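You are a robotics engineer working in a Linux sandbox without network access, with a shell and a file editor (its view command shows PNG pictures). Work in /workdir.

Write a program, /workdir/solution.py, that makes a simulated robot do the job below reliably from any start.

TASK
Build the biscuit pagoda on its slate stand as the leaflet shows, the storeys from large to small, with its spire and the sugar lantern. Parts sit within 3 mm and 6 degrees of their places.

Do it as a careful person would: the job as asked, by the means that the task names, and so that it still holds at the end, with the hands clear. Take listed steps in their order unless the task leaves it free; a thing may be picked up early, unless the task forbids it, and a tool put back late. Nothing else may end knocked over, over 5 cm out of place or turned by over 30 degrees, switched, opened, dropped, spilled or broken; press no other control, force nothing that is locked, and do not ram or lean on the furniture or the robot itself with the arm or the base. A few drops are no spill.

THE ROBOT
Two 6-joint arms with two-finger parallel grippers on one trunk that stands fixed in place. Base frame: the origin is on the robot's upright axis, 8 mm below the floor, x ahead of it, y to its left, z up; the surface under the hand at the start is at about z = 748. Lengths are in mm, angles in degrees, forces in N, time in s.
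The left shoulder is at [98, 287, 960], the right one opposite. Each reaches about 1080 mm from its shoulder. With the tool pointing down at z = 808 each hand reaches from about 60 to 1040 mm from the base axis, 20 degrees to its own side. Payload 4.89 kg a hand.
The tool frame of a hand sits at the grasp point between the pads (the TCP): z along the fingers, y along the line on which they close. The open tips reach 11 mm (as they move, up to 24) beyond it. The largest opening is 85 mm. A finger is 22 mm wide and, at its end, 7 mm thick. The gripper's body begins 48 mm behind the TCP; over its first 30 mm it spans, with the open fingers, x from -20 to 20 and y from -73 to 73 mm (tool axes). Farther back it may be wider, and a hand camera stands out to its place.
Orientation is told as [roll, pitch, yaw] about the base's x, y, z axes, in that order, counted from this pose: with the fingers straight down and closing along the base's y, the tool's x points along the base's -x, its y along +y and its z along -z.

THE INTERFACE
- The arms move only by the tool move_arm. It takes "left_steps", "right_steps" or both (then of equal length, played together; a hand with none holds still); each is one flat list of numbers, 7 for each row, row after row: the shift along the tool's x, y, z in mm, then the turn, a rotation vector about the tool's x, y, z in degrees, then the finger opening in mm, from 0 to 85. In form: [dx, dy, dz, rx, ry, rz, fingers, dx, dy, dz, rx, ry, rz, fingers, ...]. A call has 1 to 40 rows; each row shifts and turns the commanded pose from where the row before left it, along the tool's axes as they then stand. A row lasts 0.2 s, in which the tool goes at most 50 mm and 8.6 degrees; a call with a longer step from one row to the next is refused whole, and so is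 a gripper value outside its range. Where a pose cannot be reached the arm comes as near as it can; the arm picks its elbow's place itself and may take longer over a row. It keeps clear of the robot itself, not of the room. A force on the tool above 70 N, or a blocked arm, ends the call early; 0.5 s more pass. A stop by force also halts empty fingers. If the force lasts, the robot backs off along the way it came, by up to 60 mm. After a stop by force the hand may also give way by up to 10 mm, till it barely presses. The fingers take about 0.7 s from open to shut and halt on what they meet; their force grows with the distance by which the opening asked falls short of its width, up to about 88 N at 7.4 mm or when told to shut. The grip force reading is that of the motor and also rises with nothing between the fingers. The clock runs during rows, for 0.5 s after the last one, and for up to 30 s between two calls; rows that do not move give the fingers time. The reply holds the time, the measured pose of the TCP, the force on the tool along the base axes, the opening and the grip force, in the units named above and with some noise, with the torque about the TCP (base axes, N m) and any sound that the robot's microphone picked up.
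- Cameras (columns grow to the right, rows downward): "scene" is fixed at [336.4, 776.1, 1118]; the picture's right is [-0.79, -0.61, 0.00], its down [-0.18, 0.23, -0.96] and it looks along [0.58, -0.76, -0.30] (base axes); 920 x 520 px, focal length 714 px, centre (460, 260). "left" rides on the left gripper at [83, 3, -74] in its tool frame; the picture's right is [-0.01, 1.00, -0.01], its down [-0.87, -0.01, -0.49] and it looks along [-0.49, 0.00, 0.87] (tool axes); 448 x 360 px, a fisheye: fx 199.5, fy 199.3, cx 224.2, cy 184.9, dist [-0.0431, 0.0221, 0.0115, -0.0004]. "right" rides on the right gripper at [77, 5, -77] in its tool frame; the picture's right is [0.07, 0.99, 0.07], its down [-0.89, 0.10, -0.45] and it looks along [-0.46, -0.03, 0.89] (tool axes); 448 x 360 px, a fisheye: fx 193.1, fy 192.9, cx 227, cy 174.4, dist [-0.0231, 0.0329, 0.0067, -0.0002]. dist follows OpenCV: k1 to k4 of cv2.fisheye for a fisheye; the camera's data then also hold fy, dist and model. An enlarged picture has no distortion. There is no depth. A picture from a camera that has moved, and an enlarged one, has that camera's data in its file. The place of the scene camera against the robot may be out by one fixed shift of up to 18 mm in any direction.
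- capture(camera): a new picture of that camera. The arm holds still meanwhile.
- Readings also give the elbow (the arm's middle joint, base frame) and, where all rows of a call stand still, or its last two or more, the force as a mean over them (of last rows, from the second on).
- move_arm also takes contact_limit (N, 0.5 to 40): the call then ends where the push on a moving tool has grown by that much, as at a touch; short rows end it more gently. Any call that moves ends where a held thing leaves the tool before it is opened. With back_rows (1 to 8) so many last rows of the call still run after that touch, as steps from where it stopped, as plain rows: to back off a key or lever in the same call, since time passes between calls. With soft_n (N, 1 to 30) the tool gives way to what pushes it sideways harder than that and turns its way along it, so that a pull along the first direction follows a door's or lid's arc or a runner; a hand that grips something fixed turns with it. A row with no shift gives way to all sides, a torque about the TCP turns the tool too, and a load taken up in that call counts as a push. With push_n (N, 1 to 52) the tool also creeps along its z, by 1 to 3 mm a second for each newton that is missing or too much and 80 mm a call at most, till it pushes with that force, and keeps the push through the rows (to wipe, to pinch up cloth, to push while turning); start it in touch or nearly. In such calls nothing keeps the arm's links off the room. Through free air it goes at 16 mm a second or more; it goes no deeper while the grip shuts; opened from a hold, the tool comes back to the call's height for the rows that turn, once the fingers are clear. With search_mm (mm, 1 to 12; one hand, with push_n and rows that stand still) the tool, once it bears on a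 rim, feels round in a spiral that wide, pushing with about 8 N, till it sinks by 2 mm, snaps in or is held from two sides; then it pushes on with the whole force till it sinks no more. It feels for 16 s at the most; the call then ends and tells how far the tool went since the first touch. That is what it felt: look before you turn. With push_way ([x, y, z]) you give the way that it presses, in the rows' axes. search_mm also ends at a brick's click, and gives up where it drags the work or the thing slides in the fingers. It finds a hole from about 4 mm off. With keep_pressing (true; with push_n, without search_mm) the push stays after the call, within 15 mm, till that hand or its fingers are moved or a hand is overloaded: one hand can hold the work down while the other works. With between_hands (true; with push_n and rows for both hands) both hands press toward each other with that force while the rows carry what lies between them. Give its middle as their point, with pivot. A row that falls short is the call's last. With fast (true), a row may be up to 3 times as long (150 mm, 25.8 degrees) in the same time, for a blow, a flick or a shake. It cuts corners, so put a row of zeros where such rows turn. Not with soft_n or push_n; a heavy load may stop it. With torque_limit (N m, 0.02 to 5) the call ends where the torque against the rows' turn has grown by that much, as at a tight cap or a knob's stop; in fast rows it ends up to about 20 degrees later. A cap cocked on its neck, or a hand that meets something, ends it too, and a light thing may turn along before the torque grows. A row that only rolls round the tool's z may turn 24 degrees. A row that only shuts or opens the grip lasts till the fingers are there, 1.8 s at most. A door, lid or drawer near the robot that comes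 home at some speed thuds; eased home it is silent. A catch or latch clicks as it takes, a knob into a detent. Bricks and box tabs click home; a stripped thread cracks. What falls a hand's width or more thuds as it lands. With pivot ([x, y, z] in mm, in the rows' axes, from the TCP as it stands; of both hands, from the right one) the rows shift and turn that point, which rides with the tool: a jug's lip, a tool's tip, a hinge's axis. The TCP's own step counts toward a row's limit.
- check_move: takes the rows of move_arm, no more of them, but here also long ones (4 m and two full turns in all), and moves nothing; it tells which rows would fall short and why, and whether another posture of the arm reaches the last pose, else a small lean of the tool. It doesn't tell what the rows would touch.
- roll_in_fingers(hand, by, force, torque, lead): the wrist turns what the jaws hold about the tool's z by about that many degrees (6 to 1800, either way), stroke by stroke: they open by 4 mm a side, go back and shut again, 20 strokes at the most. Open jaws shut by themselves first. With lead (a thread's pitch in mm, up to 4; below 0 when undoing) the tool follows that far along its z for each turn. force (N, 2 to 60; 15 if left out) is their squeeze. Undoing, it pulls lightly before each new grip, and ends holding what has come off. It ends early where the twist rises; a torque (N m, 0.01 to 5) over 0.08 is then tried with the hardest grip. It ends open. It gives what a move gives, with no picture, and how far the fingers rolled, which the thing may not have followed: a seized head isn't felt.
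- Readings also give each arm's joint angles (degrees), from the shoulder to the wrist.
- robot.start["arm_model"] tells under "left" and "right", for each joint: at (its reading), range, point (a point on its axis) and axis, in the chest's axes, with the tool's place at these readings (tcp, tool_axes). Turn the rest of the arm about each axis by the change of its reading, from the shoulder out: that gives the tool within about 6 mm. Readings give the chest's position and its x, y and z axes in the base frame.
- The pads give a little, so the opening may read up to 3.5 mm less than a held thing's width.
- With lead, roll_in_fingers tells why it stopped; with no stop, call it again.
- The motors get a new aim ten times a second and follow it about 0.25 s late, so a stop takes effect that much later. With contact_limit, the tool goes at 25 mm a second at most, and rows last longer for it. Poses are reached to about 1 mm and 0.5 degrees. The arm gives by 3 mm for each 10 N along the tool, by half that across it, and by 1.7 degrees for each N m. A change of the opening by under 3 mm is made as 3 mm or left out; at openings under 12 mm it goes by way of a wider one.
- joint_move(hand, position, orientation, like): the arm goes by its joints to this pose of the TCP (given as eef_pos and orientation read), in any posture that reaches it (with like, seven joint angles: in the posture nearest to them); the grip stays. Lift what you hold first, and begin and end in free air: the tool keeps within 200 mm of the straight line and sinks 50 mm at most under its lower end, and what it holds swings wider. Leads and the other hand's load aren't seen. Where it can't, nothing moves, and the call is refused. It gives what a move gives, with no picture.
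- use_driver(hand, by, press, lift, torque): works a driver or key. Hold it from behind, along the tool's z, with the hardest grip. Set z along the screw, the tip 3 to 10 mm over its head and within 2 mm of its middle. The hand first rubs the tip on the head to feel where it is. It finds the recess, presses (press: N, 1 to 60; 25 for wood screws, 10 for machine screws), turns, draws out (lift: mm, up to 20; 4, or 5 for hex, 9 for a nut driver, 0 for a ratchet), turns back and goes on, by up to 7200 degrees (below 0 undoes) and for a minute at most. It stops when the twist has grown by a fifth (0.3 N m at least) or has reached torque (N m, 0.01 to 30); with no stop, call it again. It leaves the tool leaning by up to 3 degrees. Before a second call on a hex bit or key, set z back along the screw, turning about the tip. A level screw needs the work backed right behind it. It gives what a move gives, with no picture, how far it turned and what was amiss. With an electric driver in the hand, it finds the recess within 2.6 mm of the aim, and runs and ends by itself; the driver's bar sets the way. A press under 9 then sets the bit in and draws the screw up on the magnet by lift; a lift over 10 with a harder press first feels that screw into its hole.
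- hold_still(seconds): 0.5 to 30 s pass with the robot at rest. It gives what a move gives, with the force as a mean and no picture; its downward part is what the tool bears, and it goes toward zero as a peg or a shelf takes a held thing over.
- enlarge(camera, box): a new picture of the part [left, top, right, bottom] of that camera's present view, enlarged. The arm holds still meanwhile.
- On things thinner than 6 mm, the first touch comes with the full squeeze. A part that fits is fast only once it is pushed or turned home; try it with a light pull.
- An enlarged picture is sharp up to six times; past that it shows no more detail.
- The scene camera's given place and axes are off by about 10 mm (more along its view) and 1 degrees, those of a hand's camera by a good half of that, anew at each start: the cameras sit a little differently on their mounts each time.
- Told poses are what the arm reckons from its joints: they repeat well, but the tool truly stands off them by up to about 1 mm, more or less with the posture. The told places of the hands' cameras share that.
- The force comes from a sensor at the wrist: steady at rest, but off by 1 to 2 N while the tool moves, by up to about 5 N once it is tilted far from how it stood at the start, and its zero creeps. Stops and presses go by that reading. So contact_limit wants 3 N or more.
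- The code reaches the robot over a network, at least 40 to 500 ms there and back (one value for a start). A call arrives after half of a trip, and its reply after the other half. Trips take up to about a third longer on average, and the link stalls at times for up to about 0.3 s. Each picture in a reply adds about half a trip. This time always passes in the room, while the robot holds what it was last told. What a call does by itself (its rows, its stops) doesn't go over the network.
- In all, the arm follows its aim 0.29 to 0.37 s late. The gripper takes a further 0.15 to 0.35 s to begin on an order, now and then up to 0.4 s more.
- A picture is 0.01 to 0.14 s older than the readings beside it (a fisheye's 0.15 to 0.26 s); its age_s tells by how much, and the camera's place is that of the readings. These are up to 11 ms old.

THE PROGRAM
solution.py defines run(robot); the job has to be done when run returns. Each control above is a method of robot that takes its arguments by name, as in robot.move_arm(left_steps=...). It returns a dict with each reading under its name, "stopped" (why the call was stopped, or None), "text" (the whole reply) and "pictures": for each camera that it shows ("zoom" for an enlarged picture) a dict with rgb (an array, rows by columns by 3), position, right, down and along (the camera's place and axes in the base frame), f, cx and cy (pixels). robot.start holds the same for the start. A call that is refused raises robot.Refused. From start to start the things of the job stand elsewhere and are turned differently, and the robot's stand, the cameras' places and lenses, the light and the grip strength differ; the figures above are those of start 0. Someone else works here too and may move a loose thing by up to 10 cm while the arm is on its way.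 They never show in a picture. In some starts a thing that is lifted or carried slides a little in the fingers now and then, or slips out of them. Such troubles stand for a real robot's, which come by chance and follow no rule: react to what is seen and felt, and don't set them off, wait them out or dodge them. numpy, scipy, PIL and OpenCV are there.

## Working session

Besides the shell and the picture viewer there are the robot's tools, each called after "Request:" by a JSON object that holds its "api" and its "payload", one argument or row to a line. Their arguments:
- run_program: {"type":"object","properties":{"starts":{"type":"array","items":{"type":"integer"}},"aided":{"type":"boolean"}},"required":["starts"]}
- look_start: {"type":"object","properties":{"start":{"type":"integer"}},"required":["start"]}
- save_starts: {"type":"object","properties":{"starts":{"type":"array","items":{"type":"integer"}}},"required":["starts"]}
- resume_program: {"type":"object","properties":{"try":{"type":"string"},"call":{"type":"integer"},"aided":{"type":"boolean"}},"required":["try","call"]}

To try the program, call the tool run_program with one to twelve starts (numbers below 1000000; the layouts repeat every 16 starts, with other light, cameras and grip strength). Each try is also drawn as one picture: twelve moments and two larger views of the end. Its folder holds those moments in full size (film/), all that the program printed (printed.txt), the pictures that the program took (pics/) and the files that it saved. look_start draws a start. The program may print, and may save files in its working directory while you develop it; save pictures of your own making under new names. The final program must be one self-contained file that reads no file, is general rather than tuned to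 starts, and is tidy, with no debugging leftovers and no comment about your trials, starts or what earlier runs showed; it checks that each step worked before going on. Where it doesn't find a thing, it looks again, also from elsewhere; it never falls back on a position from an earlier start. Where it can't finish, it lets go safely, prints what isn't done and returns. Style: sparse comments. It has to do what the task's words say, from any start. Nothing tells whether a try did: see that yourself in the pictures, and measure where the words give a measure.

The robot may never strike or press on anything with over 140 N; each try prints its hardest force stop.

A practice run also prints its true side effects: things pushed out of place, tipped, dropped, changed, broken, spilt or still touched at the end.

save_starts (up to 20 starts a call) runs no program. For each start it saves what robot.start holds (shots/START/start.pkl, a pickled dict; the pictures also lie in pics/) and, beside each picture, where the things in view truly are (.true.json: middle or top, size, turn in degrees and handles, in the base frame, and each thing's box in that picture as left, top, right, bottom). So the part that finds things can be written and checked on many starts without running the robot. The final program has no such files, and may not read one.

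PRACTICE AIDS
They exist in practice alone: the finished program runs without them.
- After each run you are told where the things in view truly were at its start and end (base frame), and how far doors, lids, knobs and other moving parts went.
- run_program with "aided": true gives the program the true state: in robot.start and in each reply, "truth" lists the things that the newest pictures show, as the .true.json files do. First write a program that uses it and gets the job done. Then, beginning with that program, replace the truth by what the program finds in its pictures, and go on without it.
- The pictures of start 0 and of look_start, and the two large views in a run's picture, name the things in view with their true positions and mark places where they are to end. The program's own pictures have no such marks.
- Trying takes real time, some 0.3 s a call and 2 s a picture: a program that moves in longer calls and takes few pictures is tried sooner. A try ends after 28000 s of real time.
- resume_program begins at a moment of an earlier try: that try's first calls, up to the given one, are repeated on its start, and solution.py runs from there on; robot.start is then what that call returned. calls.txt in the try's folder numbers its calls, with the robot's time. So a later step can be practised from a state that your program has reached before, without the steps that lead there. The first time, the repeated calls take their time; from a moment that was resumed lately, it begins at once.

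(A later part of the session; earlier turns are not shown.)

```bash
cd /workdir; cat src/h_build.py; cat dev/wrap.py dev/run_full.py dev/lg.sh
```

```text
# ---------------------------------------------------------------- building

HOVER = 14.0


class Builder(Handler):
    """Sets the parts in their seats, one arm carrying and the other watching."""

    def __init__(self, robot):
        super().__init__(robot)
        self.lantern, self.spire = self.parts[-2:]
        self.vacant = []

    # -- where things belong

    def supports(self, part):
        if part is self.lantern:
            return [self.stand]
        index = self.parts.index(part) if part is not self.spire else 9
        return self.bodies[index - index % 3:index + 1]

    def nominal(self, part):
        """The part's place in the stand's frame."""
        if part is self.stand:
            return np.eye(4)
        if part is self.lantern:
            return pose((Stand.lantern_hole - Z * Ornament.peg) * part.scale)
        storey, step = divmod(self.parts.index(part), 3)
        height = -Ornament.peg if part is self.spire else Wall.shoulder * (1, 1, 2)[step]
        return pose(Z * (storey * (2 * Wall.shoulder + Roof.height) + height) * part.scale, rot(Z * (0, 90, 0)[step]))

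    def seat(self, part):
        """The part's place as the parts that bear it actually sit."""
        bearers = self.supports(part)[-2:]
        wanted = self.nominal(part)
        offers = [inv(self.stand.T) @ b.T @ inv(self.nominal(b)) @ wanted for b in bearers]
        yaw = np.mean([angle_about(Z, wanted[:3, 0], T[:3, 0]) for T in offers])
        return self.stand.T @ pose(np.mean([T[:3, 3] for T in offers], axis=0), rot(Z * yaw) @ wanted[:3, :3])

    def joints(self, part):
        """Heights over its seat at which the part enters a slot, socket or hole."""
        if isinstance(part.shape, Ornament):
            return [Ornament.peg * part.scale]
        whole = Wall.shoulder + Wall.tab
        crossing = isinstance(part.shape, Wall) and part.shape.slot < 0
        return [h * part.scale for h in ([2 * whole, whole] if crossing else []) + [Wall.tab]]

    @staticmethod
    def nearest_twin(part, T, near):
        if isinstance(part.shape, Ornament):
            return pose(T[:3, 3], axes(T[:3, 2], near[:3, 1]))
        return min(twins(part, T), key=lambda twin: gap(twin, near)[1])

    def sits(self, part, place, within):
        part.T = self.nearest_twin(part, part.T, place)
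        return bool(np.all(np.less(gap(part.T, place), within)))

    # -- keeping an eye on the tower

    def watch_stand(self, arm):
        """Follows the stand, and what is on it, if it has been moved."""
        for each in (arm, self.other(arm)):
            self.park(each)
            self.wait()
            stand = self.stand.at(self.stand.T)
            view = self.zoom(arm, stand.middle, 125)
            if track([view], stand, (2, 2, 0.5, 0.1, 0.1, 1), self.known()) > 0.55 and gap(stand.T, self.stand.T)[0] < 3:
                return
        for dx, dy in ((0, 0), (-60, 80), (-60, -80)):
            view = self.overview(arm, *(self.stand.middle[:2] + (dx, dy)), bearing(arm.kin.base - stand.middle), 55)
            places = lattice(self.stand.middle - (120, 120, 0), self.stand.middle + (120, 120, 0), 5)[:, :, 0].reshape(-1, 3)
            trials = sweep([view], stand, spun([self.stand.T[:3, :3]], 3), places, [])[:6]
            stand = max(trials, key=lambda t: track([view], t, (4, 4, 2, 0.5, 0.5, 2), self.carried(t)))
            views = self.look(arm, stand.middle, 130, [], elevation=35, distance=340)
            if track(views, stand, (3, 3, 3, 1, 1, 2), self.carried(stand)) > 0.6:
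                for part, moved in zip(self.placed, self.carried(stand)):
                    part.T = moved.T
                self.stand.T = stand.T
                self.review(arm)
                raise Setback('the stand has moved')
        raise Setback('the stand is not to be seen')

    def carried(self, stand):
        return [part.at(stand.T @ inv(self.stand.T) @ part.T) for part in self.placed]

    def review(self, arm):
        """Checks all that is built; what is amiss, and all above it, counts as loose again."""
        if not self.placed:
            return
        top = max(part.middle[2] for part in self.placed) + 35 - self.stand.T[2, 3]
        views = self.look(arm, self.stand.world((25, -10, top / 2 - 10)), max(top / 2 + 30, 115), self.placed, 3, 22, 330)
        refine(views, {self.stand: (0.2, 0.1), **{p: (1.0, 1.5) for p in self.placed}}, self.known(), (2.5, 1.5, 1.0), 0.6)
        for part in list(self.placed):
            seen = agreement(views, part, self.known()) > 0.45
            borne = all(b is self.stand or b in self.placed for b in self.supports(part))
            if not (seen and borne and self.sits(part, self.stand.T @ self.nominal(part), (3, 6))):
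                self.placed.remove(part)
                part.T = part.T if seen else None

    # -- setting a part in

    def measure(self, arm, part, views, doubt):
        """Fits the part together with its supports; tells whether all of them are borne out."""
        supports = self.supports(part)
        track(views, part, doubt, self.known(), arm.T[:3, :3])
        refine(views, {part: (1.5, 2.0), **{b: (0.25, 0.4) for b in supports if b is not self.stand}, self.stand: (0.05, 0.03)},
               self.known(), (2.4, 1.5, 1.0, 0.7), 0.6)
        return min(agreement(views, b, self.known()) for b in [part] + supports[-2:]) > 0.5

    def sights(self, arm, part, count):
        """Pictures of the part at its seat: some from the other arm, then one from its own."""
        seat = self.seat(part)
        centre = (part.middle + seat[:3, 3]) / 2 - 8 * Z
        radius = 0.75 * part.radius + norm(part.middle - seat[:3, 3]) / 2 + 12
        self.wait()
        views = self.look(self.other(arm), centre, radius, [part] + self.supports(part)[-2:], count, 24, 230)
        return views + [self.zoom(arm, centre, radius)]

    def align(self, arm, part):
        """Brings the part right over its seat; returns the tool's pose for the seated part."""
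        for attempt in range(5):
            close = part.T[2, 3] - self.seat(part)[2, 3] < self.joints(part)[0] + 7
            views = self.sights(arm, part, 3 if close else 1 + (attempt > 0))
            self.check_hold(arm)
            expected = inv(self.seat(part)) @ part.T
            if not any(self.measure(arm, part, views, doubt) for doubt in ((1.5, 0.7, 1.5, 1, 3, 1), (5, 1, 5, 3, 14, 3))):
                raise Setback('the %s or its seat does not look as it should' % part.name)
            arm.hold = inv(arm.T) @ part.T
            surprise = gap(inv(self.seat(part)) @ part.T, expected)
            goal = self.nearest_twin(part, self.seat(part), part.T) @ inv(arm.hold)
            if self.room(arm, [goal, shifted(goal, Z * (self.joints(part)[0] + HOVER))], floor=self.board).min() < -self.leeway(part):
                raise Setback('the %s has slid too far in the fingers' % part.name)
            large = surprise[0] > 3 or surprise[1] > 4
            above = shifted(goal, Z * (self.joints(part)[0] + (HOVER if large else 4)))
            self.slide(arm, above, 3, limit=4)
            if close and surprise[0] < 2 and surprise[1] < 3:
                return goal
        raise Setback('the %s does not keep still over its seat' % part.name)

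    @staticmethod
    def leeway(part):
        """How far above its seat the part may be let go."""
        return 5.0 if isinstance(part.shape, Ornament) else 1.0

    def lower(self, arm, height, step, rest):
        """Goes straight down, gently; tells whether the way was free."""
        stopped = self.slide(arm, shifted(arm.T, Z * (height - arm.T[2, 3])), step, limit=4)
        push = self.weigh(arm)[2] - rest
        self.check_hold(arm)
        return not stopped and push < 2.0

    def insert(self, arm, part, goal, rings):
        """Lowers the part joint by joint, feeling around on so many rings where it bears on a rim."""
        rest = self.weigh(arm)[2]
        yaw = bearing(self.stand.T[:3, 0])
        nudges = [0 * Z] + [r * heading(yaw + a + b) for r, b in ((0.7, 0), (1.0, 45), (1.4, 0))[:rings] for a in (0, 180, 90, 270)]
        for joint, mouth in zip(self.joints(part), part.shape.low[2] * np.array([1, 0, 1])):
            for nudge in nudges:
                above = shifted(goal, nudge + Z * (joint + 2))
                if not self.lower(arm, above[2, 3], 1.5, rest):
                    return False
                self.settle(arm, above, part.world(Z * mouth), 0.2)
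                if self.lower(arm, above[2, 3] - 4.7, 0.6, rest):
                    goal = shifted(goal, nudge)
                    break
                self.slide(arm, above, 2)
            else:
                return False
        short = max(-0.3, 0.3 - self.room(arm, [goal], floor=self.board)[0])
        self.lower(arm, goal[2, 3] + short, 0.6, rest)
        return arm.T[2, 3] - goal[2, 3] < self.leeway(part) + 1.5

    def place(self, arm):
        part, grip = arm.held, arm.grip
        self.watch_stand(self.other(arm))
        rise = self.joints(part)[0] + HOVER
        grip.T = inv(arm.hold)
        strain, target = self.best_target(arm, part, grip, twins(part, self.seat(part)), rise, -self.leeway(part))
        if np.isinf(strain) or any(b not in self.placed + [self.stand] for b in self.supports(part)):
            self.lay_down(arm)
            return
        self.travel(arm, shifted(target @ grip.T, Z * rise))
        for attempt in range(3):
            goal = self.align(arm, part)
            if self.insert(arm, part, goal, attempt + 1):
                break
            self.slide(arm, shifted(arm.T, Z * (goal[2, 3] + rise - arm.T[2, 3])), 3, limit=8)
        else:
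            raise Setback('the %s does not go in' % part.name)
        self.let_go(arm)
        seen = self.measure(arm, part, self.sights(arm, part, 2), (0.7, 0.7, 0.7, 1, 1, 1))
        if not (seen and self.sits(part, self.seat(part), (1.8, 5.5 if isinstance(part.shape, Ornament) else 2.5))):
            raise Setback('the %s does not sit right' % part.name)
        self.placed.append(part)

    # -- fetching a part

    def resting_places(self, part):
        """Poses in which the part can lie where a roof has been, or else on the slate."""
        spots = self.vacant + [self.stand.world((102, 20, -8))]
        others = [b for b in self.known(part) if b is not self.stand]
        spots = sorted(spots, key=lambda p: min([b.distance(p) for b in others] + [99]) < part.radius + 5)[:max(1, len(spots) - 1)]
        places = []
        for spot, R in itertools.product(spots, spun([rot(X * part.shape.lying), rot(X * -part.shape.lying)], 30)):
            points = part.shape.skin @ R.T * part.scale
            places.append(pose(spot - (*points[:, :2].mean(0), points[:, 2].min()), R))
        return places

    def lay_down(self, arm):
        part = arm.held
        arm.grip.T = inv(arm.hold)
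        for drop in (0, 5, 10, 20, 40):
            strain, target = self.best_target(arm, part, arm.grip, [shifted(T, Z * drop) for T in self.resting_places(part)], 25, 0.3)
            if np.isfinite(strain):
                return self.put_down(arm, target)
        raise Setback('there is no place to put the %s down' % part.name)

    def set_aside(self, part):
        for need in (0.6, -1.5, -3.5):
            plan = self.choose(part, ornament_grips(part, part.shape.stations), self.resting_places(part), 25, need)
            if plan:
                self.pick(part, *plan[:3])
                return self.put_down(plan[0], plan[3])
        raise Setback('the %s cannot be reached' % part.name)

    def fetch(self, part):
        """Picks the part up, or does one thing that helps toward that."""
        ornaments = [p for p in (self.lantern, self.spire) if p in self.loose() and p.T is not None]
        lifted = np.vstack([part.world(part.shape.skin) + Z * h for h in (6, 12, 18, 24)])
        for other in ornaments:
            if part not in ornaments and other.distance(lifted).min() < 1:
                return self.set_aside(other)
        for choice in ornaments if part in ornaments else [part]:
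            plan = self.choose(choice, grips(choice), twins(choice, self.seat(choice)), self.joints(choice)[0] + HOVER)
            if plan:
                self.pick(choice, *plan[:3])
                if isinstance(choice.shape, Roof) and abs(plan[2][2, 3] - self.board) < 3:
                    self.vacant.append(plan[2][:3, 3])
                return
        if isinstance(part.shape, Wall):
            plan = self.choose_handover(part, grips(part), twins(part, self.seat(part)), self.joints(part)[0] + HOVER)
            if plan:
                self.pick(part, *plan[:3])
                return self.hand_over(plan[0], *plan[3:])
        near = [p for p in ornaments if norm(p.middle - part.middle) < 150]
        if not near:
            raise Setback('there is no way to grip the %s' % part.name)
        self.set_aside(min(near, key=lambda p: norm(p.middle - part.middle)))

    # -- the whole job

    def advance(self):
        for arm in self.arms:
            if arm.held:
                self.check_hold(arm)
                return self.place(arm)
        part = self.loose()[0]
        if part.T is not None:
            return self.fetch(part)
        self.search(self.loose())
        if part.T is None:
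            raise Setback('the %s is not to be found' % part.name)

    def build(self):
        self.calibrate()
        setbacks = 0
        for _ in range(90):
            count = len(self.placed)
            try:
                if count < len(self.parts):
                    self.advance()
                else:
                    self.review(self.nearest_arms(self.stand.middle)[0])
                    if len(self.placed) == count:
                        return
            except (Setback, self.robot.Refused) as trouble:
                print('Setback: %s.' % trouble)
                self.wait(1.0)
                setbacks += 1
            setbacks *= len(self.placed) <= count
            if setbacks > 7:
                return

    def withdraw(self):
        for arm in self.arms:
            with contextlib.suppress(Setback, self.robot.Refused):
                if arm.held:
                    self.lay_down(arm)
                self.park(arm)


def run(robot):
    builder = Builder(robot)
    try:
        builder.build()
    except (Setback, robot.Refused) as trouble:
        print('Stopped: %s.' % trouble)
    builder.withdraw()
    missing = [part.name for part in builder.parts if part not in builder.placed]
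    print('Not in place: %s.' % '; '.join(missing) if missing else 'The pagoda is built, with its spire and lantern.')
# ---- dev wrapper
import pickle as _pk, time as _time, traceback as _tb
np.set_printoptions(precision=2,suppress=True,linewidth=200)
class Spy:
    def __init__(s,r,n=0): s.r=r; s.n=n; s.start=r.start; s.Refused=r.Refused; s.clock=0; s.idx=0; s.truth=r.start.get('truth')
    def __getattr__(s,name):
        if name.startswith('__'): raise AttributeError(name)
        f=getattr(s.r,name)
        def g(**kw):
            s.n+=1
            try: rep=f(**kw)
            except s.r.Refused as e:
                log('REFUSED',name,e); raise
            s.clock=rep.get('clock',s.clock)
            if rep.get('truth'): s.truth=rep['truth']
            for p in rep.get('pictures',{}).values(): p['call']=s.n; p['truth']=rep.get('truth'); p['idx']=s.idx; s.idx+=1
            if name=='move_arm':
                h='left' if 'left_steps' in kw else 'right'
                extra=[l for l in rep['text'].split('\n') if not l.startswith(('clock','left_','right_','chest','left joints','right joints'))]
                log(' mv',h[0],len(kw[h+'_steps'])//7,kw.get('contact_limit',''),rep[h+'_eef_pos'],rep[h+'_orientation'],'F',rep[h+'_ft_force'],'w',round(kw[h+'_steps'][-1],1),rep[h+'_width'],rep[h+'_finger_force'],rep['stopped'] or '',extra or '')
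            return rep
        return g
SPY=[None]; REC=[]; VIEWS={}; DEPTH=[0]; LOG=[]
def log(*a): LOG.append('[%d %.0f] '%(SPY[0].n,SPY[0].clock)+' '.join(str(x) for x in a))
def brief(T): return 'None' if T is None else '%s %s'%(T[:3,3].round(2),Rotation.from_matrix(T[:3,:3]).as_euler('xyz',degrees=True).round(2))
def _bs(bs): return [(b.name,b.T.copy(),b.scale) for b in bs]
_vi=View.__init__
def _vinit(s,*a,**k):
    _vi(s,*a,**k); VIEWS[s.lens.get('call')]=(s.lens,s.T,s.balls.astype(np.float32),None)
View.__init__=_vinit
def _wrap_track(f):
    def g(views,body,doubt,others=(),*a,**k):
        before=_bs([body]); DEPTH[0]+=1
        try: q=f(views,body,doubt,others,*a,**k)
        finally: DEPTH[0]-=1
        if not DEPTH[0]:
            REC.append(dict(kind='track',views=[v.lens['call'] for v in views],before=before,after=_bs([body]),others=_bs(others),doubt=doubt))
            log('R%d track'%(len(REC)-1),body.name,REC[-1]['views'],'q %.2f'%q,brief(body.T),'moved %.2f %.2f'%gap(before[0][1],body.T))
        return q
    return g
def _wrap_refine(f):
    def g(views,loose,others=(),*a,**k):
        before=_bs(loose); f(views,loose,others,*a,**k)
        if not DEPTH[0] and len(views)>1:
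            REC.append(dict(kind='refine',views=[v.lens['call'] for v in views],before=before,after=_bs(loose),others=_bs(others),loose=list(loose.values()),shifts=[v.shift for v in views],kw=k))
            log('R%d refine'%(len(REC)-1),REC[-1]['views'],'; '.join('%s %.2f %.2f'%(b.name,*gap(x[1],b.T)) for b,x in zip(loose,before)),'shifts',*[v.shift for v in views])
    return g
track=_wrap_track(track); refine=_wrap_refine(refine)
def _trace(cls,name,quiet=False):
    f=getattr(cls,name)
    def show(x):
        if isinstance(x,Body): return x.name
        if isinstance(x,Arm): return x.side
        if isinstance(x,np.ndarray) and x.shape==(4,4): return brief(x)
        if isinstance(x,View): return 'v%s'%x.lens.get('call')
        if isinstance(x,(list,tuple)): return '('+', '.join(show(y) for y in x[:8])+')'
        if isinstance(x,float): return '%.2f'%x
        return str(x)[:80].replace('\n','')
    def g(s,*a,**k):
        log('>',name,*[show(x) for x in a]); t=_time.process_time(); DEPTH[0]+=quiet
        try: r=f(s,*a,**k)
        except Setback as e:
            log('!! SETBACK in',name,e); raise
        finally: DEPTH[0]-=quiet
        log('<',name,show(r),'cpu %.1f'%(_time.process_time()-t)); return r
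    setattr(cls,name,g)
_sm=solve_mount
def solve_mount(*a):
    r=_sm(*a); log('mount',brief(r[0]),'stand',brief(r[1]),'s %.4f err %.2f'%r[2:]); return r
def dump():
    _pk.dump(dict(rec=REC,views=VIEWS),open('rec.pkl','wb')); open('log.txt','w').write('\n'.join(LOG)+'\n')
for n in ('find_stand','calibrate','search','examine'): _trace(Finder,n)
for n in ('choose','choose_handover','confirm','seize','pick','hand_over','let_go','put_down'): _trace(Handler,n)
for n in ('watch_stand','review','align','lower','insert','place','lay_down','set_aside','fetch'): _trace(Builder,n)
_trace(Cell,'look')
Grip.__repr__=lambda g:'Grip(%s w%.1f c%.2f)'%(brief(g.T),g.width,g.cost)
_rk=ranked
def ranked(views,trials,others):
    DEPTH[0]+=1; r=_rk(views,trials,others); DEPTH[0]-=1
    log('  ranked',[v.lens['call'] for v in views],'; '.join('%s %.2f'%(b.name,q) for q,b in r),brief(r[0][1].T)); return r
_ms=Builder.measure
def _measure(s,arm,part,views,doubt):
    r=_ms(s,arm,part,views,doubt)
    log('= measure',part.name,r,[v.lens['call'] for v in views],'q',*['%.2f'%agreement(views,b,s.known()) for b in [part]+s.supports(part)[-2:]],'rel',brief(inv(s.nearest_twin(part,s.seat(part),part.T))@part.T),'hold',brief(inv(arm.T)@part.T))
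    return r
Builder.measure=_measure
def _state(s):
    return dict(bodies=[(b.name,b.T,b.scale) for b in s.bodies],board=s.board,back=s.back,bumps=[(b.T,np.packbits(b.shape.table<0),b.shape.table.shape) for b in s.bumps],
      arms=[dict(mount=a.mount,bias=a.bias,opening=a.opening,held=a.held and a.held.name,hold=a.hold,grip=a.grip and dict(a.grip.__dict__)) for a in s.arms],placed=[p.name for p in s.placed],vacant=list(s.vacant))
STATES={}
_adv=Builder.advance
def _advance(s):
    STATES[SPY[0].n]=_pk.loads(_pk.dumps(_state(s))); log('STATE'); return _adv(s)
Builder.advance=_advance
_run=run
def run(robot):
    SPY[0]=Spy(robot)
    try: _run(SPY[0])
    finally:
        dump(); _pk.dump(dict(states=STATES,start=robot.start),open('states.pkl','wb'))
        print('calls',SPY[0].n,'clock',SPY[0].clock,'cpu %.0f'%_time.process_time())
#!/bin/bash
# lg.sh run from_call to_call [width] [grep -v pattern]
sed -e 's/\["[a-z]* joints allow[^"]*"\(, \)\?\]\?//' /workdir/runs/$1/log.txt | awk -v a=$2 -v b=$3 '{n=substr($1,2)+0; if(n>=a&&n<=b)print}' | grep -v -E "${5:-^$}" | cut -c1-${4:-200}
```

```bash
cd /workdir; grep -n "SETBACK" runs/015_start10/log.txt | head -4 | cut -c1-150; grep -n "SETBACK" runs/015_start3/log.txt | head -4| cut -c1-150; grep -n "SETBACK" runs/015_start0/log.txt | head -4| cut -c1-200
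```

```text
1030:[792 1475] !! SETBACK in seize the fingers did not get hold of the sugar lantern
1031:[792 1475] !! SETBACK in pick the fingers did not get hold of the sugar lantern
1032:[792 1475] !! SETBACK in fetch the fingers did not get hold of the sugar lantern
1070:[820 1527] !! SETBACK in seize the fingers did not get hold of the sugar lantern
248:[226 464] !! SETBACK in seize the fingers did not get hold of the large wall, slot up
249:[226 464] !! SETBACK in pick the fingers did not get hold of the large wall, slot up
250:[226 464] !! SETBACK in fetch the fingers did not get hold of the large wall, slot up
269:[235 478] !! SETBACK in confirm the large wall, slot up is no longer where it was
358:[301 622] !! SETBACK in place stopped in row 7 (left hand): the held thing left the tool; the commanded pose is now the measured one
474:[405 855] !! SETBACK in fetch there is no way to grip the large wall, slot down
481:[406 858] !! SETBACK in fetch there is no way to grip the large wall, slot down
488:[407 860] !! SETBACK in fetch there is no way to grip the large wall, slot down
```

```bash
cd /workdir; cat src/d_kin.py; cat src/f_find.py
```

```text
# ---------------------------------------------------------------- the arms

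def tip_reach(opening):
    return 11 + 0.925 * (np.sqrt(57.15 ** 2 - (opening / 2 - 4.9) ** 2) - 43.0)


def chain(a, b, radius, count):
    balls = np.full((count, 4), float(radius))
    balls[:, :3] = a + np.arange(count)[:, None] / (count - 1) * np.subtract(b, a)
    return balls


def carry(way, balls):
    """Balls given in the tool frame, at each of these poses."""
    way = np.array(way)
    moved = np.tile(balls, (len(way), 1, 1))
    moved[..., :3] = balls[:, :3] @ way[:, :3, :3].transpose(0, 2, 1) + way[:, None, :3, 3]
    return moved


@functools.lru_cache(256)
def hand_balls(opening, case=(86, 0, -86)):
    """The gripper and its camera's case as balls (x, y, z, radius) in the tool frame."""
    h, tip = opening / 2, tip_reach(opening)
    pads = [chain((x, h + 3.5, tip - 3.5), (x, h + 3.5, tip - 35), 3.5, 7) for x in (-7.5, -2.5, 2.5, 7.5)]
    pads += [chain((x, h, tip), (x, h + 7, tip), 0.0, 2) for x in (-11, 11)]
    finger = [chain((x, h + 8, tip - 11), (x, h + 9, tip - 35), 5.5, 4) for x in (-3, 3)]
    knuckle = (52 + 0.26 * h, -53 - 0.5 * h)
    for x in (-1, 1):
        finger += [chain((6 * x, h + 11, tip - 45), (6 * x, h + 23, tip - 51), 9, 2),
                   chain((11 * x, h + 9, tip - 48), (11 * x, 14, -72), 8, 5),
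                   chain((5 * x, h + 23, tip - 56), (5 * x, *knuckle), 10, 4),
                   chain((5 * x, *knuckle), (5 * x, 36, -86), 11, 3)]
    mirror = np.array([1, -1, 1, 1])
    pads, finger = np.vstack(pads), np.vstack(finger)
    return np.vstack([pads, pads * mirror, finger, finger * mirror,
                      chain((0, -22, -69), (0, 22, -69), 22, 3), chain((0, 0, -95), (0, 0, -170), 41, 4),
                      [[*case, 28]], chain(np.add(case, (-20, 0, -14)), (38, 0, -122), 10, 4), [[-50, 0, -108, 26]]])


class Kinematics:
    """Closed-form kinematics of one arm in the posture family that it starts in."""

    def __init__(self, model, chest):
        keep = [0, 1, 3, 4, 5, 6]
        self.at = np.array(model['at'])[keep]
        self.roll_limit = min(model['range'][6][1], 180) - 4
        point = apply(chest, np.array(model['point'])[keep])
        axis = unit(np.array(model['axis'])[keep] @ chest[:3, :3].T)
        tcp = apply(chest, model['tcp'])
        tool = chest[:3, :3] @ np.array(model['tool_axes']).T
        self.base = np.array([point[0][0], point[0][1], point[1][2]])
        side = axis[1]
        flat = point - np.outer(point @ side, side)
        self.upper, self.fore = norm(flat[2] - flat[1]), norm(flat[3] - flat[2])
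        self.hand = (tcp - point[4]) @ tool[:, 2]
        wrist = tcp - self.hand * tool[:, 2]
        self.link = abs((wrist - point[4]) @ axis[4])
        self.offset = (wrist - self.base) @ side
        self.fore_offset = (point[3] - self.base) @ side
        self.roll_sign = np.sign(axis[5] @ tool[:, 2])
        self.roll_zero = 0.0
        self.roll_zero = self.at[5] - self.roll(pose(tcp, tool))

    def frame(self, p, z):
        wrist = p - self.hand * z
        d = wrist - self.base
        out = heading(bearing(d) - np.degrees(np.arcsin(np.clip(self.offset / max(np.hypot(d[0], d[1]), 1), -1, 1))))
        side = np.array([-out[1], out[0], 0.0])
        return wrist, out, side, unit(cross(z, side))

    def roll(self, T):
        link = self.frame(T[:3, 3], T[:3, 2])[3]
        return wrap(self.roll_zero + self.roll_sign * angle_about(T[:3, 2], -link, T[:3, 0]))

    def with_roll(self, p, z, roll):
        link = self.frame(p, z)[3]
        x = rot(z * self.roll_sign * (roll - self.roll_zero)) @ -link
        return pose(p, np.column_stack([x, cross(z, x), z]))

    def spare(self, T, askew=0.94):
        """Reach left over at this pose in mm; negative where it is out of reach or near a singularity."""
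        wrist, out, side, link = self.frame(T[:3, 3], T[:3, 2])
        d = wrist - self.link * link - self.base
        if abs(T[:3, 2] @ side) > askew or d @ out < 200 or abs(self.roll(T)) > self.roll_limit:
            return -100.0
        return self.upper + self.fore - float(np.hypot(d @ out, d[2]))

    def balls(self, T):
        wrist, out, side, link = self.frame(T[:3, 3], T[:3, 2])
        knee = wrist - self.link * link
        r, z = (knee - self.base) @ out, knee[2] - self.base[2]
        span = min(np.hypot(r, z), self.upper + self.fore - 0.01)
        rise = np.arctan2(z, r) + np.arccos(np.clip((self.upper ** 2 + span ** 2 - self.fore ** 2) / (2 * self.upper * span), -1, 1))
        elbow = self.base + self.upper * (np.cos(rise) * out + np.sin(rise) * Z)
        end = knee + side * (self.fore_offset - self.offset)
        away = side * np.sign(self.offset)
        return np.vstack([chain(wrist + 50 * T[:3, 2], wrist - 25 * T[:3, 2], 45, 3),
                          chain(wrist - 40 * link, knee - 20 * link, 45, 3),
                          chain(knee - 40 * away, end - 20 * away, 45, 4),
                          chain(end, elbow + side * self.fore_offset, 47, 10),
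                          chain(elbow, elbow + away * 150, 66, 4),
                          chain(elbow + away * 138, self.base + away * 138, 60, 8)])

    def between(self, A, B, shares):
        """Poses along the straight line from A to B, rolling the last joint the way that its range allows."""
        za, zb = A[:3, 2], B[:3, 2]
        ra, rb = self.roll(A), self.roll(B)
        bend = unit(cross(za, zb)) * angle(za, zb)
        return [self.with_roll(A[:3, 3] + t * (B[:3, 3] - A[:3, 3]), rot(bend * t) @ za, ra + t * (rb - ra)) for t in shares]

    def path(self, A, B, step=30.0, swing=7.0, ease=True):
        count = max(1, int(np.ceil(norm(B[:3, 3] - A[:3, 3]) / step)))
        while True:
            pace = np.r_[0.15, 0.5, np.ones(count - 1), 0.5, 0.15] if ease else np.ones(count)
            way = self.between(A, B, np.cumsum(pace) / pace.sum())
            worst = max(gap(a, b)[1] for a, b in zip([A] + way, way))
            if worst <= swing or count > 300:
                return way
            count = max(count + 1, int(count * worst / swing))


# ---------------------------------------------------------------- finding things

WORK_LOW, WORK_HIGH = np.array([540.0, -660.0]), np.array([1140.0, 760.0])
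VOXEL = 5.0


def stand_guesses(view, level, scale, count=4, cell=2.0):
    """Likely poses of the stand, by matching its plan against the picture as seen from above."""
    plan = lattice(WORK_LOW - 60, WORK_HIGH + 60, cell)
    uv = view.project(np.dstack([plan, np.full(plan.shape[:2], level - 4)]))
    grey = np.log(sample(view.layer('smooth'), uv).mean(2) + 10)
    grey[~view.inside(uv)] = np.median(grey[view.inside(uv)])
    patch = lattice((-130, -130), (130, 130), cell)
    found = []
    for yaw in range(0, 360, 5):
        x, y = np.moveaxis(patch @ rot(Z * yaw)[:2, :2] / scale + (25, 0), 2, 0)
        edge = np.maximum(np.abs(x - 25) - 105, np.abs(y) - 70)
        rim, plinth = (edge > 2) & (edge < 12), np.maximum(np.abs(x), np.abs(y)) < 34
        slate = (edge < 0) & ~plinth
        scores = [cv2.matchTemplate(grey, (m / m.sum()).astype(np.float32), cv2.TM_CCORR) for m in (rim, plinth, slate)]
        mottle = cv2.matchTemplate(grey * grey, (slate / slate.sum()).astype(np.float32), cv2.TM_CCORR) - scores[2] ** 2
        score = np.minimum(scores[0], scores[1]) + 0.3 * scores[0] - 1.3 * scores[2] - np.sqrt(np.abs(mottle))
        i, j = np.unravel_index(score.argmax(), score.shape)
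        middle = np.r_[plan[i + len(patch) // 2, j + len(patch) // 2], level]
        found.append((score[i, j], pose(middle - 25 * scale * heading(yaw), rot(Z * yaw))))
    guesses = []
    for _, T in sorted(found, key=lambda f: -f[0]):
        if all(gap(T, G)[0] > 30 or gap(T, G)[1] > 20 for G in guesses):
            guesses.append(T)
    return guesses[:count]


def solve_mount(shots, stand, known_scale):
    """Camera mount, stand pose and kit scale that best explain where the stand's edges were seen."""
    def unpack(x):
        return pose(x[:3], rot(x[3:6])), stand.T @ pose(x[6:9], rot(x[9:12])), stand.scale + x[12] / 100

    def misfit(x):
        mount, T, scale = unpack(x)
        parts = [x[:13] / (8, 8, 8, 1, 1, 1, 50, 50, 50, 1, 1, 20, 0.03 if known_scale else 4), x[13:] / 0.2]
        for (lens, local, uv), shift in zip(shots, x[13:].reshape(-1, 3)):
            camera = shifted(camera_pose(lens), shift) @ mount
            parts.append((lens_project(lens, apply(inv(camera) @ T, local * scale)) - uv).ravel() / 0.4)
        return np.concatenate(parts)

    result = least_squares(misfit, np.zeros(13 + 3 * len(shots)), method='lm')
    return (*unpack(result.x), float(np.sqrt(np.mean(result.fun ** 2))))


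def votes(views, colour, grid, bodies=(), sideways=False):
    """Share of the views in which each point has the colour, leaving out what known bodies account for."""
    alike = [b for b in bodies if b.shape.colour == ('green' if colour == 'green' else 'amber')]
    total = weight = single = 0
    for view in views:
        uv, ray = view.project(grid), view.eye - grid
        far = np.linalg.norm(ray, axis=-1)
        tint = sample(view.layer(colour) * view.uncovered(alike), uv)
        telling = sample(view.uncovered(bodies), uv)
        if sideways:
            telling = telling * ramp(ray[..., 2] / far, 1.0, 0.6)
        w = view.inside(uv) * ramp(far, 800, 400) * np.maximum(tint, telling)
        total, weight, single = total + w * tint, weight + w, np.maximum(single, w * tint)
    return (total - 0.6 * single) / (weight + 0.3)


def table_top(views, plan):
    pale = ndimage.binary_opening(votes(views, 'pale', plan) > 0.6, iterations=4)
    mask = np.zeros(pale.shape, np.uint8)
    if pale.any():
        cv2.fillConvexPoly(mask, cv2.convexHull(np.argwhere(pale)[:, ::-1].astype(np.int32)), 1)
    return mask > 0


def spots(share, blur, spacing):
    """How well each point of the grid suits a coloured spot of this size."""
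    return (ndimage.gaussian_filter(share, np.array(blur) / VOXEL, mode='constant')
            - 0.4 * ndimage.gaussian_filter(share, (spacing / VOXEL, spacing / VOXEL, 0)))


def ranked(views, trials, others):
    """Fitted trials with their quality, the one that explains most edges first."""
    fits = [(track(views, trial, (2, 2, 2, 3, 3, 3), others), trial) for trial in trials]
    return sorted(fits, key=lambda f: (0.5 - f[0]) * (1 if isinstance(f[1].shape, Ornament) else f[1].shape.half))


def recognise(views, point, parts, others):
    """Which of these parts the views show near the point: its quality and a fitted copy of it."""
    places = lattice(point - 27, point + 27, 3).reshape(-1, 3)
    best = 0.0, None
    for turns in parts[0].shape.postures():
        trials = [t for part in parts for t in sweep(views, part, turns, places, others)[:max(1, 5 // len(parts))]]
        first = ranked(views, trials, others)[0][1]
        best = max(best, ranked(views, [part.at(first.T) for part in parts], others)[0], key=lambda f: f[0])
        if best[0] > 0.72 or len(parts) > 3:
            break
    return best


class Finder(Cell):
    """Calibrates the hand cameras on the stand and keeps track of where the parts are."""

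    def __init__(self, robot):
        super().__init__(robot)
        self.stand = Body('slate stand', Stand(), scale=0.96)
        self.parts = []
        for size, wall, panes, roof in (('large', 44, 5, 66), ('middle', 38, 4, 58), ('small', 32, 3, 50)):
            self.parts += [Body(size + ' wall, slot up', Wall(wall, panes, 1)), Body(size + ' wall, slot down', Wall(wall, panes, -1)),
                           Body(size + ' roof', Roof(roof, size == 'small'))]
        self.parts += [Body('sugar lantern', lantern_shape()), Body('spire', spire_shape())]
        self.bodies = [self.stand] + self.parts
        self.placed = []

    def loose(self):
        return [p for p in self.parts if p not in self.placed and all(p is not arm.held for arm in self.arms)]

    def overview(self, arm, x, y, azimuth=180, elevation=68):
        for back, more in ((0, 0), (60, 0), (0, 80), (60, 80), (120, 80), (200, 120)):
            T = self.eye_pose(arm, np.array([x - back, y, self.board]), azimuth, elevation, 310 + more)
            if arm.kin.spare(T) > 10 and self.room(arm, [T])[0] > 25:
                self.travel(arm, T)
                break
        self.wait()
        return self.capture(arm)

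    def find_stand(self, arm):
        sign = np.sign(arm.kin.base[1])
        for x, y in ((830, 120), (780, -60), (800, 300), (700, 100)):
            view = self.overview(arm, x, y * sign)
            fits = []
            for T in stand_guesses(view, self.board + 24 * self.stand.scale, self.stand.scale):
                trial = self.stand.at(T)
                fits.append((track([view], trial, (5, 5, 8, 0.7, 0.7, 3)), trial.T))
            quality, T = max(fits, key=lambda f: f[0])
            if quality > 0.55:
                self.stand.T = T
                return
        raise Setback('the slate stand is not to be seen')

    def calibration_shots(self, arm, stand, known_scale):
        shots, error = [], np.inf
        for swing, elevation, distance, spin in ((0, 60, 330, 0), (0, 65, 215, 0), (-50, 52, 240, 0), (-20, 55, 240, -80),
                                                 (0, 38, 260, 0), (50, 52, 240, 0), (20, 55, 240, 80), (0, 60, 260, 140)):
            centre = stand.world((12, 0, 0))
            poses = [self.eye_pose(arm, centre, bearing(arm.kin.base - centre) + swing * share, elevation - drop, distance + more, spin)
                     for more, share, drop in itertools.product((0, 40, 90), (1, 0.7), (0, 8, 16))]
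            T = next((T for T in poses if arm.kin.spare(T) > 15 and self.room(arm, [T])[0] > 15), None)
            if T is None:
                continue
            self.travel(arm, T)
            self.wait(0.8)
            view = self.zoom(arm, centre, 95)
            seen = stand.at(stand.T)
            track([view], seen, (9, 9, 9, 1.5, 1.5, 2))
            refine([view], {seen: (20, 10)}, jitter=0.01)
            if agreement([view], seen) < 0.6:
                continue
            trace = Trace(view, seen, [])
            shots.append((view.lens, trace.local[::5], trace.uv[::5]))
            arm.mount, stand.T, stand.scale, error = solve_mount(shots, stand.at(stand.T), known_scale or len(shots) < 4)
        return len(shots) >= 6 and error < 1.0

    def calibrate(self):
        first, second = self.arms
        for arm in self.arms:
            self.gauge_fingers(arm)
        for _ in range(4):
            self.park(second)
            self.find_stand(first)
            if not self.calibration_shots(first, self.stand, False):
                continue
            self.board = self.stand.world((0, 0, -24))[2]
            self.park(first)
            twin = self.stand.at(self.stand.T)
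            if self.calibration_shots(second, twin, True) and np.all(np.less(gap(twin.T, self.stand.T), (3.5, 0.8))):
                second.bias = self.stand.T[:3, 3] - twin.T[:3, 3]
                second.T = shifted(second.T, second.bias)
                for part in self.parts:
                    part.scale = self.stand.scale
                return
        raise Setback('the cameras could not be calibrated on the stand')

    def survey(self, arm, attempt):
        for each in (arm, self.other(arm)):
            self.park(each)
        self.set_fingers(arm, 85)
        sign = np.sign(arm.kin.base[1])
        dx, dy, swing = ((0, 0, 0), (110, 50, -15), (-70, -50, 15))[attempt]
        stops = [(900, 90, 180, 68), (730, 260, 180, 68), (900, 420, 180, 68), (800, 430, 120, 42),
                 (720, 400, 160, 38), (700, 270, 180, 38), (740, 130, 200, 38)]
        return [self.overview(arm, x + dx, 30 + (y + dy) * sign, (azimuth + swing) * sign, elevation)
                for x, y, azimuth, elevation in stops]

    def examine(self, point, parts):
        """Looks closely at a point for one of these parts and notes which of their kind is there, if any."""
        arm = self.nearest_arms(point)[0]
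        radius = 20 + 0.85 * max(part.radius for part in parts)
        views = self.look(arm, point, radius, [], elevation=42)
        quality, found = recognise(views, point, parts, self.known())
        if quality > 0.45:
            facing = found.T[:3, 1] if isinstance(found.shape, Wall) else None
            views += self.look(arm, found.middle, radius - 10, [found], 1, 38, facing=facing, taken=[v.eye for v in views])
            kin = {part.name: part for part in self.loose() if type(part.shape) is type(found.shape)}
            quality, found = ranked(views, [part.at(found.T) for part in kin.values()], self.known())[0]
            if quality > 0.58:
                kin[found.name].T = found.T

    def prospects(self, views, kind, grid):
        """How likely each point of the grid is to hold a part of this kind that is not yet known."""
        known = self.known()
        if kind is Roof:
            score = spots(votes(views, 'green', grid, known), (20, 20, 4), kind.spacing)
        elif kind is Wall:
            score = spots(votes(views, 'tan', grid, known), (9, 9, 11), kind.spacing)
        else:  # from above, the lantern's cap hides its colour
            score = spots(sum(votes(views, colour, grid, known, sideways=True) for colour in ('tan', 'gold')), (4, 4, 4), kind.spacing)
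            for wall in (b for b in known if isinstance(b.shape, Wall)):
                score[np.linalg.norm(grid - wall.middle, axis=-1) < 60] *= 0.6
        table = ndimage.gaussian_filter(table_top(views, grid[:, :, 0]).astype(float), 4)
        return score * (0.25 + 0.75 * table[..., None] ** 2)

    def hunt(self, views, kind):
        """Examines the likeliest spots until all parts of one kind are found."""
        grid = lattice((*WORK_LOW, self.board - 10), (*WORK_HIGH, self.board + 60), VOXEL)
        fresh = np.ones(grid.shape[:3], bool)
        for _ in range(14):
            missing = [p for p in self.parts if p.T is None and isinstance(p.shape, kind)]
            score = fresh * self.prospects(views, kind, grid) if missing else np.zeros(1)
            if score.max() < 0.04:
                return
            point = grid[np.unravel_index(score.argmax(), score.shape)]
            fresh &= np.linalg.norm(grid - point, axis=-1) > kind.spacing
            with contextlib.suppress(Setback):
                self.examine(point, missing)

    def search(self, wanted):
        """Surveys the table for all parts that are not where they were last seen."""
        for attempt in range(3):
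            views = [view for arm in self.arms[::-1] if not arm.held for view in self.survey(arm, attempt)]
            for part in self.loose():
                if part.T is not None:
                    nearest = sorted(views, key=lambda v: norm(v.eye - part.middle))[:4]
                    if agreement(nearest, part, self.known()) < 0.4:
                        part.T = None
            for kind in (Roof, Wall, Ornament):
                self.hunt(views, kind)
            plan = lattice((*WORK_LOW, self.board + 13), (*WORK_HIGH, self.board + 13), 2)[:, :, 0]
            wood = ndimage.binary_opening(votes(views, 'tan', plan, self.known()) > 0.6, iterations=2)
            wood &= ndimage.binary_erosion(table_top(views, plan - 24 * Z), iterations=16)
            self.bumps = [Body('holders', Bumps(wood, 2.0, 4.0), pose(plan[0, 0]))] if wood.any() else []
            self.back = max([self.back] + [b.middle[0] + 60 for b in self.known() if not isinstance(b.shape, Ornament)])
            if all(part.T is not None for part in wanted):
                return
```

```bash
cd /workdir; dev/lg.sh 015_start10 765 792 190 "look|STATE"; echo ======; dev/lg.sh 015_start3 200 226 190 "look|STATE"
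```

```text
[767 1426] R99 track small roof [763, 766, 767] q 0.92 [838.39  40.26 950.63] [ -0.14  -0.1  -12.42] moved 0.52 0.22
[767 1426] R100 refine [763, 766, 767] small roof 0.44 0.03; middle roof 0.12 0.03; small wall, slot up 0.14 0.20; small wall, slot down 0.12 0.09; slate stand 0.00 0.00 shifts [ 0.5  -0.09 
[767 1426] = measure small roof True [763, 766, 767] q 0.92 0.90 0.88 rel [ 0.1   0.02 -0.16] [ 0.05 -0.28 -0.12] hold [-160.28  -51.06  373.7 ] [ 134.53  -16.32 -105.7 ]
[767 1426] < place None cpu 4.6
[767 1426] > fetch sugar lantern
[767 1426] > choose sugar lantern <generator object ornament_grips at 0x7ff5796cce00> ([785.05 -48.07 758.37] [  -0.2    -0.19 -101.78], [785.05 -48.07 758.37] [ -0.25  -0.13 -86.78], [785.0
[767 1426] < choose (right, Grip([-3.7   0.   65.96] [180.  15. 180.] w29.3 c0.06), [ 722.94 -310.    754.32] [-0.04 -0.1   0.  ], [785.05 -48.07 758.37] [ 0.08  0.27 48.22]) cpu 0.2
[767 1426] > pick sugar lantern right Grip([-3.7   0.   65.96] [180.  15. 180.] w29.3 c0.06) [ 722.94 -310.    754.32] [-0.04 -0.1   0.  ]
[767 1426] > seize right sugar lantern Grip([-3.7   0.   65.96] [180.  15. 180.] w29.3 c0.06) [0. 0. 0.] [0. 0. 0.]
[768 1429]  mv r 3  [577.5, -246.0, 1083.9] [0.1, -47.6, 55.0] F [0.5, 0.8, 0.0] w 85.0 85.2 0.0  
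[769 1432]  mv r 9  [683.7, -326.0, 921.5] [0.4, -30.2, 24.4] F [-1.0, 0.8, 0.3] w 85.0 85.2 0.1  
[771 1433] > confirm sugar lantern (v771)
[771 1433] R101 track sugar lantern [771] q 0.85 [ 723.34 -309.8   754.21] [ 0.17 -0.4  -0.  ] moved 0.46 0.36
[771 1433] < confirm None cpu 0.2
[772 1436]  mv r 3  [683.6, -325.9, 921.6] [0.4, -30.2, 24.4] F [-0.8, 0.6, -0.1] w 39.3 38.8 0.0  
[773 1438]  mv r 7  [705.6, -310.7, 867.4] [0.0, -15.3, 0.1] F [-0.9, 1.0, 0.4] w 39.3 38.8 0.0  
[775 1439] > confirm sugar lantern (v771, v775)
[775 1439] R102 track sugar lantern [771, 775] q 0.88 [ 723.29 -310.03  754.37] [-0.06 -0.44 -0.  ] moved 0.28 0.23
[775 1439] < confirm None cpu 0.2
[776 1442]  mv r 6 5 [712.7, -311.2, 847.7] [0.0, -15.4, -0.3] F [-0.8, 1.0, 0.2] w 39.3 38.8 0.1  
[777 1446]  mv r 15 5 [718.5, -311.2, 819.5] [0.0, -15.4, 0.1] F [-0.9, 1.2, -0.3] w 39.3 38.8 0.0  
[778 1447]  mv r 3  [719.1, -310.4, 819.5] [0.0, -15.4, 0.1] F [-0.7, 1.4, 0.0] w 39.3 38.8 0.2  
[779 1449]  mv r 3  [719.1, -310.5, 819.5] [0.0, -15.4, 0.1] F [-0.8, 1.2, -0.1] w 25.4 29.2 16.4  
[780 1451]  mv r 3  [719.1, -310.5, 819.5] [0.0, -15.4, 0.1] F [-0.8, 1.0, -0.2] w 33.3 34.0 0.3  
[781 1453]  mv r 3  [719.1, -310.5, 819.6] [0.0, -15.4, 0.1] F [-0.9, 1.3, 0.0] w 26.6 29.2 19.5  
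[782 1455]  mv r 3  [719.1, -310.5, 819.6] [0.0, -15.4, 0.1] F [-0.9, 1.5, -0.4] w 33.3 33.7 0.0  
[783 1457]  mv r 3  [719.1, -310.5, 819.6] [0.0, -15.4, 0.1] F [-0.9, 1.3, -0.2] w 28.7 29.2 0.5  
[784 1458]  mv r 3  [719.1, -310.5, 819.6] [0.0, -15.4, 0.1] F [-0.8, 1.1, 0.1] w 33.3 32.8 0.0  
[785 1460]  mv r 3  [719.1, -310.6, 819.7] [0.0, -15.4, 0.1] F [-0.8, 1.3, 0.1] w 26.2 29.2 19.7  
[786 1462]  mv r 3  [719.1, -310.6, 819.7] [0.0, -15.4, 0.1] F [-0.9, 1.2, -0.2] w 33.3 33.7 0.0  
[787 1464]  mv r 3  [719.1, -310.6, 819.7] [0.0, -15.4, 0.1] F [-0.8, 1.4, 0.2] w 28.2 29.2 0.2  
[788 1466]  mv r 3  [719.1, -310.6, 819.7] [0.0, -15.4, 0.1] F [-0.7, 1.4, -0.2] w 33.3 32.8 0.0  
[789 1468]  mv r 3  [719.1, -310.6, 819.8] [0.0, -15.4, 0.1] F [-0.7, 1.4, 0.1] w 25.7 29.2 20.0  
[790 1470]  mv r 3  [719.1, -310.6, 819.8] [0.0, -15.4, 0.1] F [-0.7, 1.4, -0.2] w 33.3 33.7 0.0  
[791 1471]  mv r 3  [719.1, -310.6, 819.8] [0.0, -15.4, 0.1] F [-0.8, 1.3, 0.0] w 39.3 39.6 0.0  
[792 1475]  mv r 12  [705.5, -310.6, 868.0] [0.0, -15.4, 0.1] F [-0.6, 0.6, -0.2] w 39.3 39.6 0.0  
[792 1475] !! SETBACK in seize the fingers did not get hold of the sugar lantern
[792 1475] !! SETBACK in pick the fingers did not get hold of the sugar lantern
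[792 1475] !! SETBACK in fetch the fingers did not get hold of the sugar lantern
======
[200 412]   ranked [197, 200] sugar lantern 0.90; sugar lantern 0.26; sugar lantern 0.25; sugar lantern 0.21; sugar lantern 0.16 [ 747.29 -197.83  751.36] [ 0.16 -0.09 -0.  ]
[200 412]   ranked [197, 200] sugar lantern 0.90 [ 747.29 -197.85  751.38] [ 0.16 -0.09 -0.  ]
[201 420]  mv r 29  [718.5, -149.0, 907.5] [-0.2, -37.2, -56.9] F [0.9, 1.8, 0.1] w 85.0 85.3 0.1  
[203 421]   ranked [197, 200, 203] sugar lantern 0.89; spire 0.05 [ 747.46 -197.87  751.28] [ 0.06 -0.1  -0.  ]
[203 421] < examine None cpu 2.5
[203 421] < search None cpu 52.3
[203 421] > fetch large wall, slot up
[203 421] > choose large wall, slot up <generator object wall_grips at 0x7f473a65be10> ([807.95 207.6  790.7 ] [ -0.39   0.02 -80.11], [807.95 207.6  790.7 ] [ 0.39 -0.02 99.89]) 18.79
[203 421] < choose (left, Grip([ 0.    0.   43.97] [-180.    0.  -90.] w34.5 c0.60), [773.03 370.27 781.15] [  0.02   0.02 -60.5 ], [807.95 207.6  790.7 ] [ -0.39   0.02 -80.11]) cpu 0.0
[203 421] > pick large wall, slot up left Grip([ 0.    0.   43.97] [-180.    0.  -90.] w34.5 c0.60) [773.03 370.27 781.15] [  0.02   0.02 -60.5 ]
[203 421] > seize left large wall, slot up Grip([ 0.    0.   43.97] [-180.    0.  -90.] w34.5 c0.60) [0. 0. 0.] [  0.   0. 180.]
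[204 427]  mv l 16  [714.3, 370.3, 915.4] [0.2, -29.8, -4.1] F [1.0, 1.3, 0.5] w 85.0 85.3 0.1  
[206 428] > confirm large wall, slot up (v206)
[206 428] R20 track large wall, slot up [206] q 0.93 [773.3  370.21 780.88] [ -0.08   0.1  119.39] moved 0.38 0.17
[206 428] < confirm None cpu 0.2
[207 430]  mv l 3  [714.3, 370.5, 915.2] [0.2, -29.8, -4.1] F [0.9, 1.3, 0.5] w 46.5 46.4 0.1  
[208 433]  mv l 10  [772.6, 370.2, 875.5] [-0.2, -0.1, 29.7] F [0.1, -0.5, 0.4] w 46.5 46.4 0.1  
[210 434] > confirm large wall, slot up (v206, v210)
[210 434] R21 track large wall, slot up [206, 210] q 0.93 [773.03 370.2  781.07] [ -0.08  -0.05 119.51] moved 0.33 0.19
[210 434] < confirm None cpu 0.3
[211 436]  mv l 6 5 [772.9, 370.1, 852.6] [-0.2, -0.1, 29.6] F [0.4, -0.8, 0.4] w 46.5 46.4 0.0  
[212 440]  mv l 14 5 [773.4, 370.2, 825.1] [0.2, 0.0, 29.3] F [0.3, 0.0, 0.9] w 46.5 46.4 0.1  
[213 441]  mv l 3  [772.7, 370.7, 824.8] [0.2, 0.0, 29.3] F [0.4, -0.3, 0.8] w 46.5 46.4 0.0  
[214 443]  mv l 3  [772.7, 370.7, 824.8] [0.2, 0.0, 29.3] F [0.2, -0.2, 1.0] w 46.5 46.4 0.0  
[215 444]  mv l 3  [773.5, 369.9, 825.0] [0.2, 0.0, 29.3] F [0.3, -0.3, 0.8] w 46.5 46.4 0.0  
[216 445]  mv l 3  [773.5, 369.9, 825.0] [0.2, 0.0, 29.3] F [0.4, -0.2, 0.9] w 46.5 46.4 0.2  
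[218 448]  mv l 3  [772.8, 370.6, 825.1] [0.2, 0.0, 29.3] F [0.1, -0.3, 0.7] w 38.5 38.5 0.0  
[219 450]  mv l 4  [772.9, 370.4, 824.1] [0.2, 0.0, 29.3] F [0.2, -0.6, 0.9] w 38.5 38.5 0.1  
[220 451]  mv l 4  [772.9, 370.4, 824.1] [0.2, 0.0, 29.3] F [0.4, -0.3, 1.0] w 38.5 38.5 0.0  
[221 453]  mv l 4  [772.9, 370.4, 823.8] [0.1, 0.0, 29.3] F [0.1, -0.5, 2.7] w 38.5 38.5 0.1  
[222 455]  mv l 3  [773.1, 370.0, 824.5] [0.3, 0.1, 29.3] F [0.4, -0.8, 4.0] w 30.7 31.7 6.0  
[223 457]  mv l 3  [773.1, 370.0, 823.5] [0.2, 0.1, 29.2] F [-0.1, -0.9, 3.6] w 38.5 38.5 0.6  
[224 458]  mv l 3  [773.1, 369.8, 824.5] [0.1, 0.0, 29.2] F [0.2, -0.7, 4.8] w 29.6 31.3 8.3  
[225 461]  mv l 3  [773.1, 369.8, 824.7] [0.1, 0.1, 29.2] F [0.2, -0.7, 0.3] w 46.5 46.8 0.0  
[226 464]  mv l 12  [772.6, 369.7, 872.8] [0.2, -0.4, 29.2] F [-0.1, -0.4, 0.0] w 46.5 46.8 0.1  
[226 464] !! SETBACK in seize the fingers did not get hold of the large wall, slot up
[226 464] !! SETBACK in pick the fingers did not get hold of the large wall, slot up
[226 464] !! SETBACK in fetch the fingers did not get hold of the large wall, slot up
```

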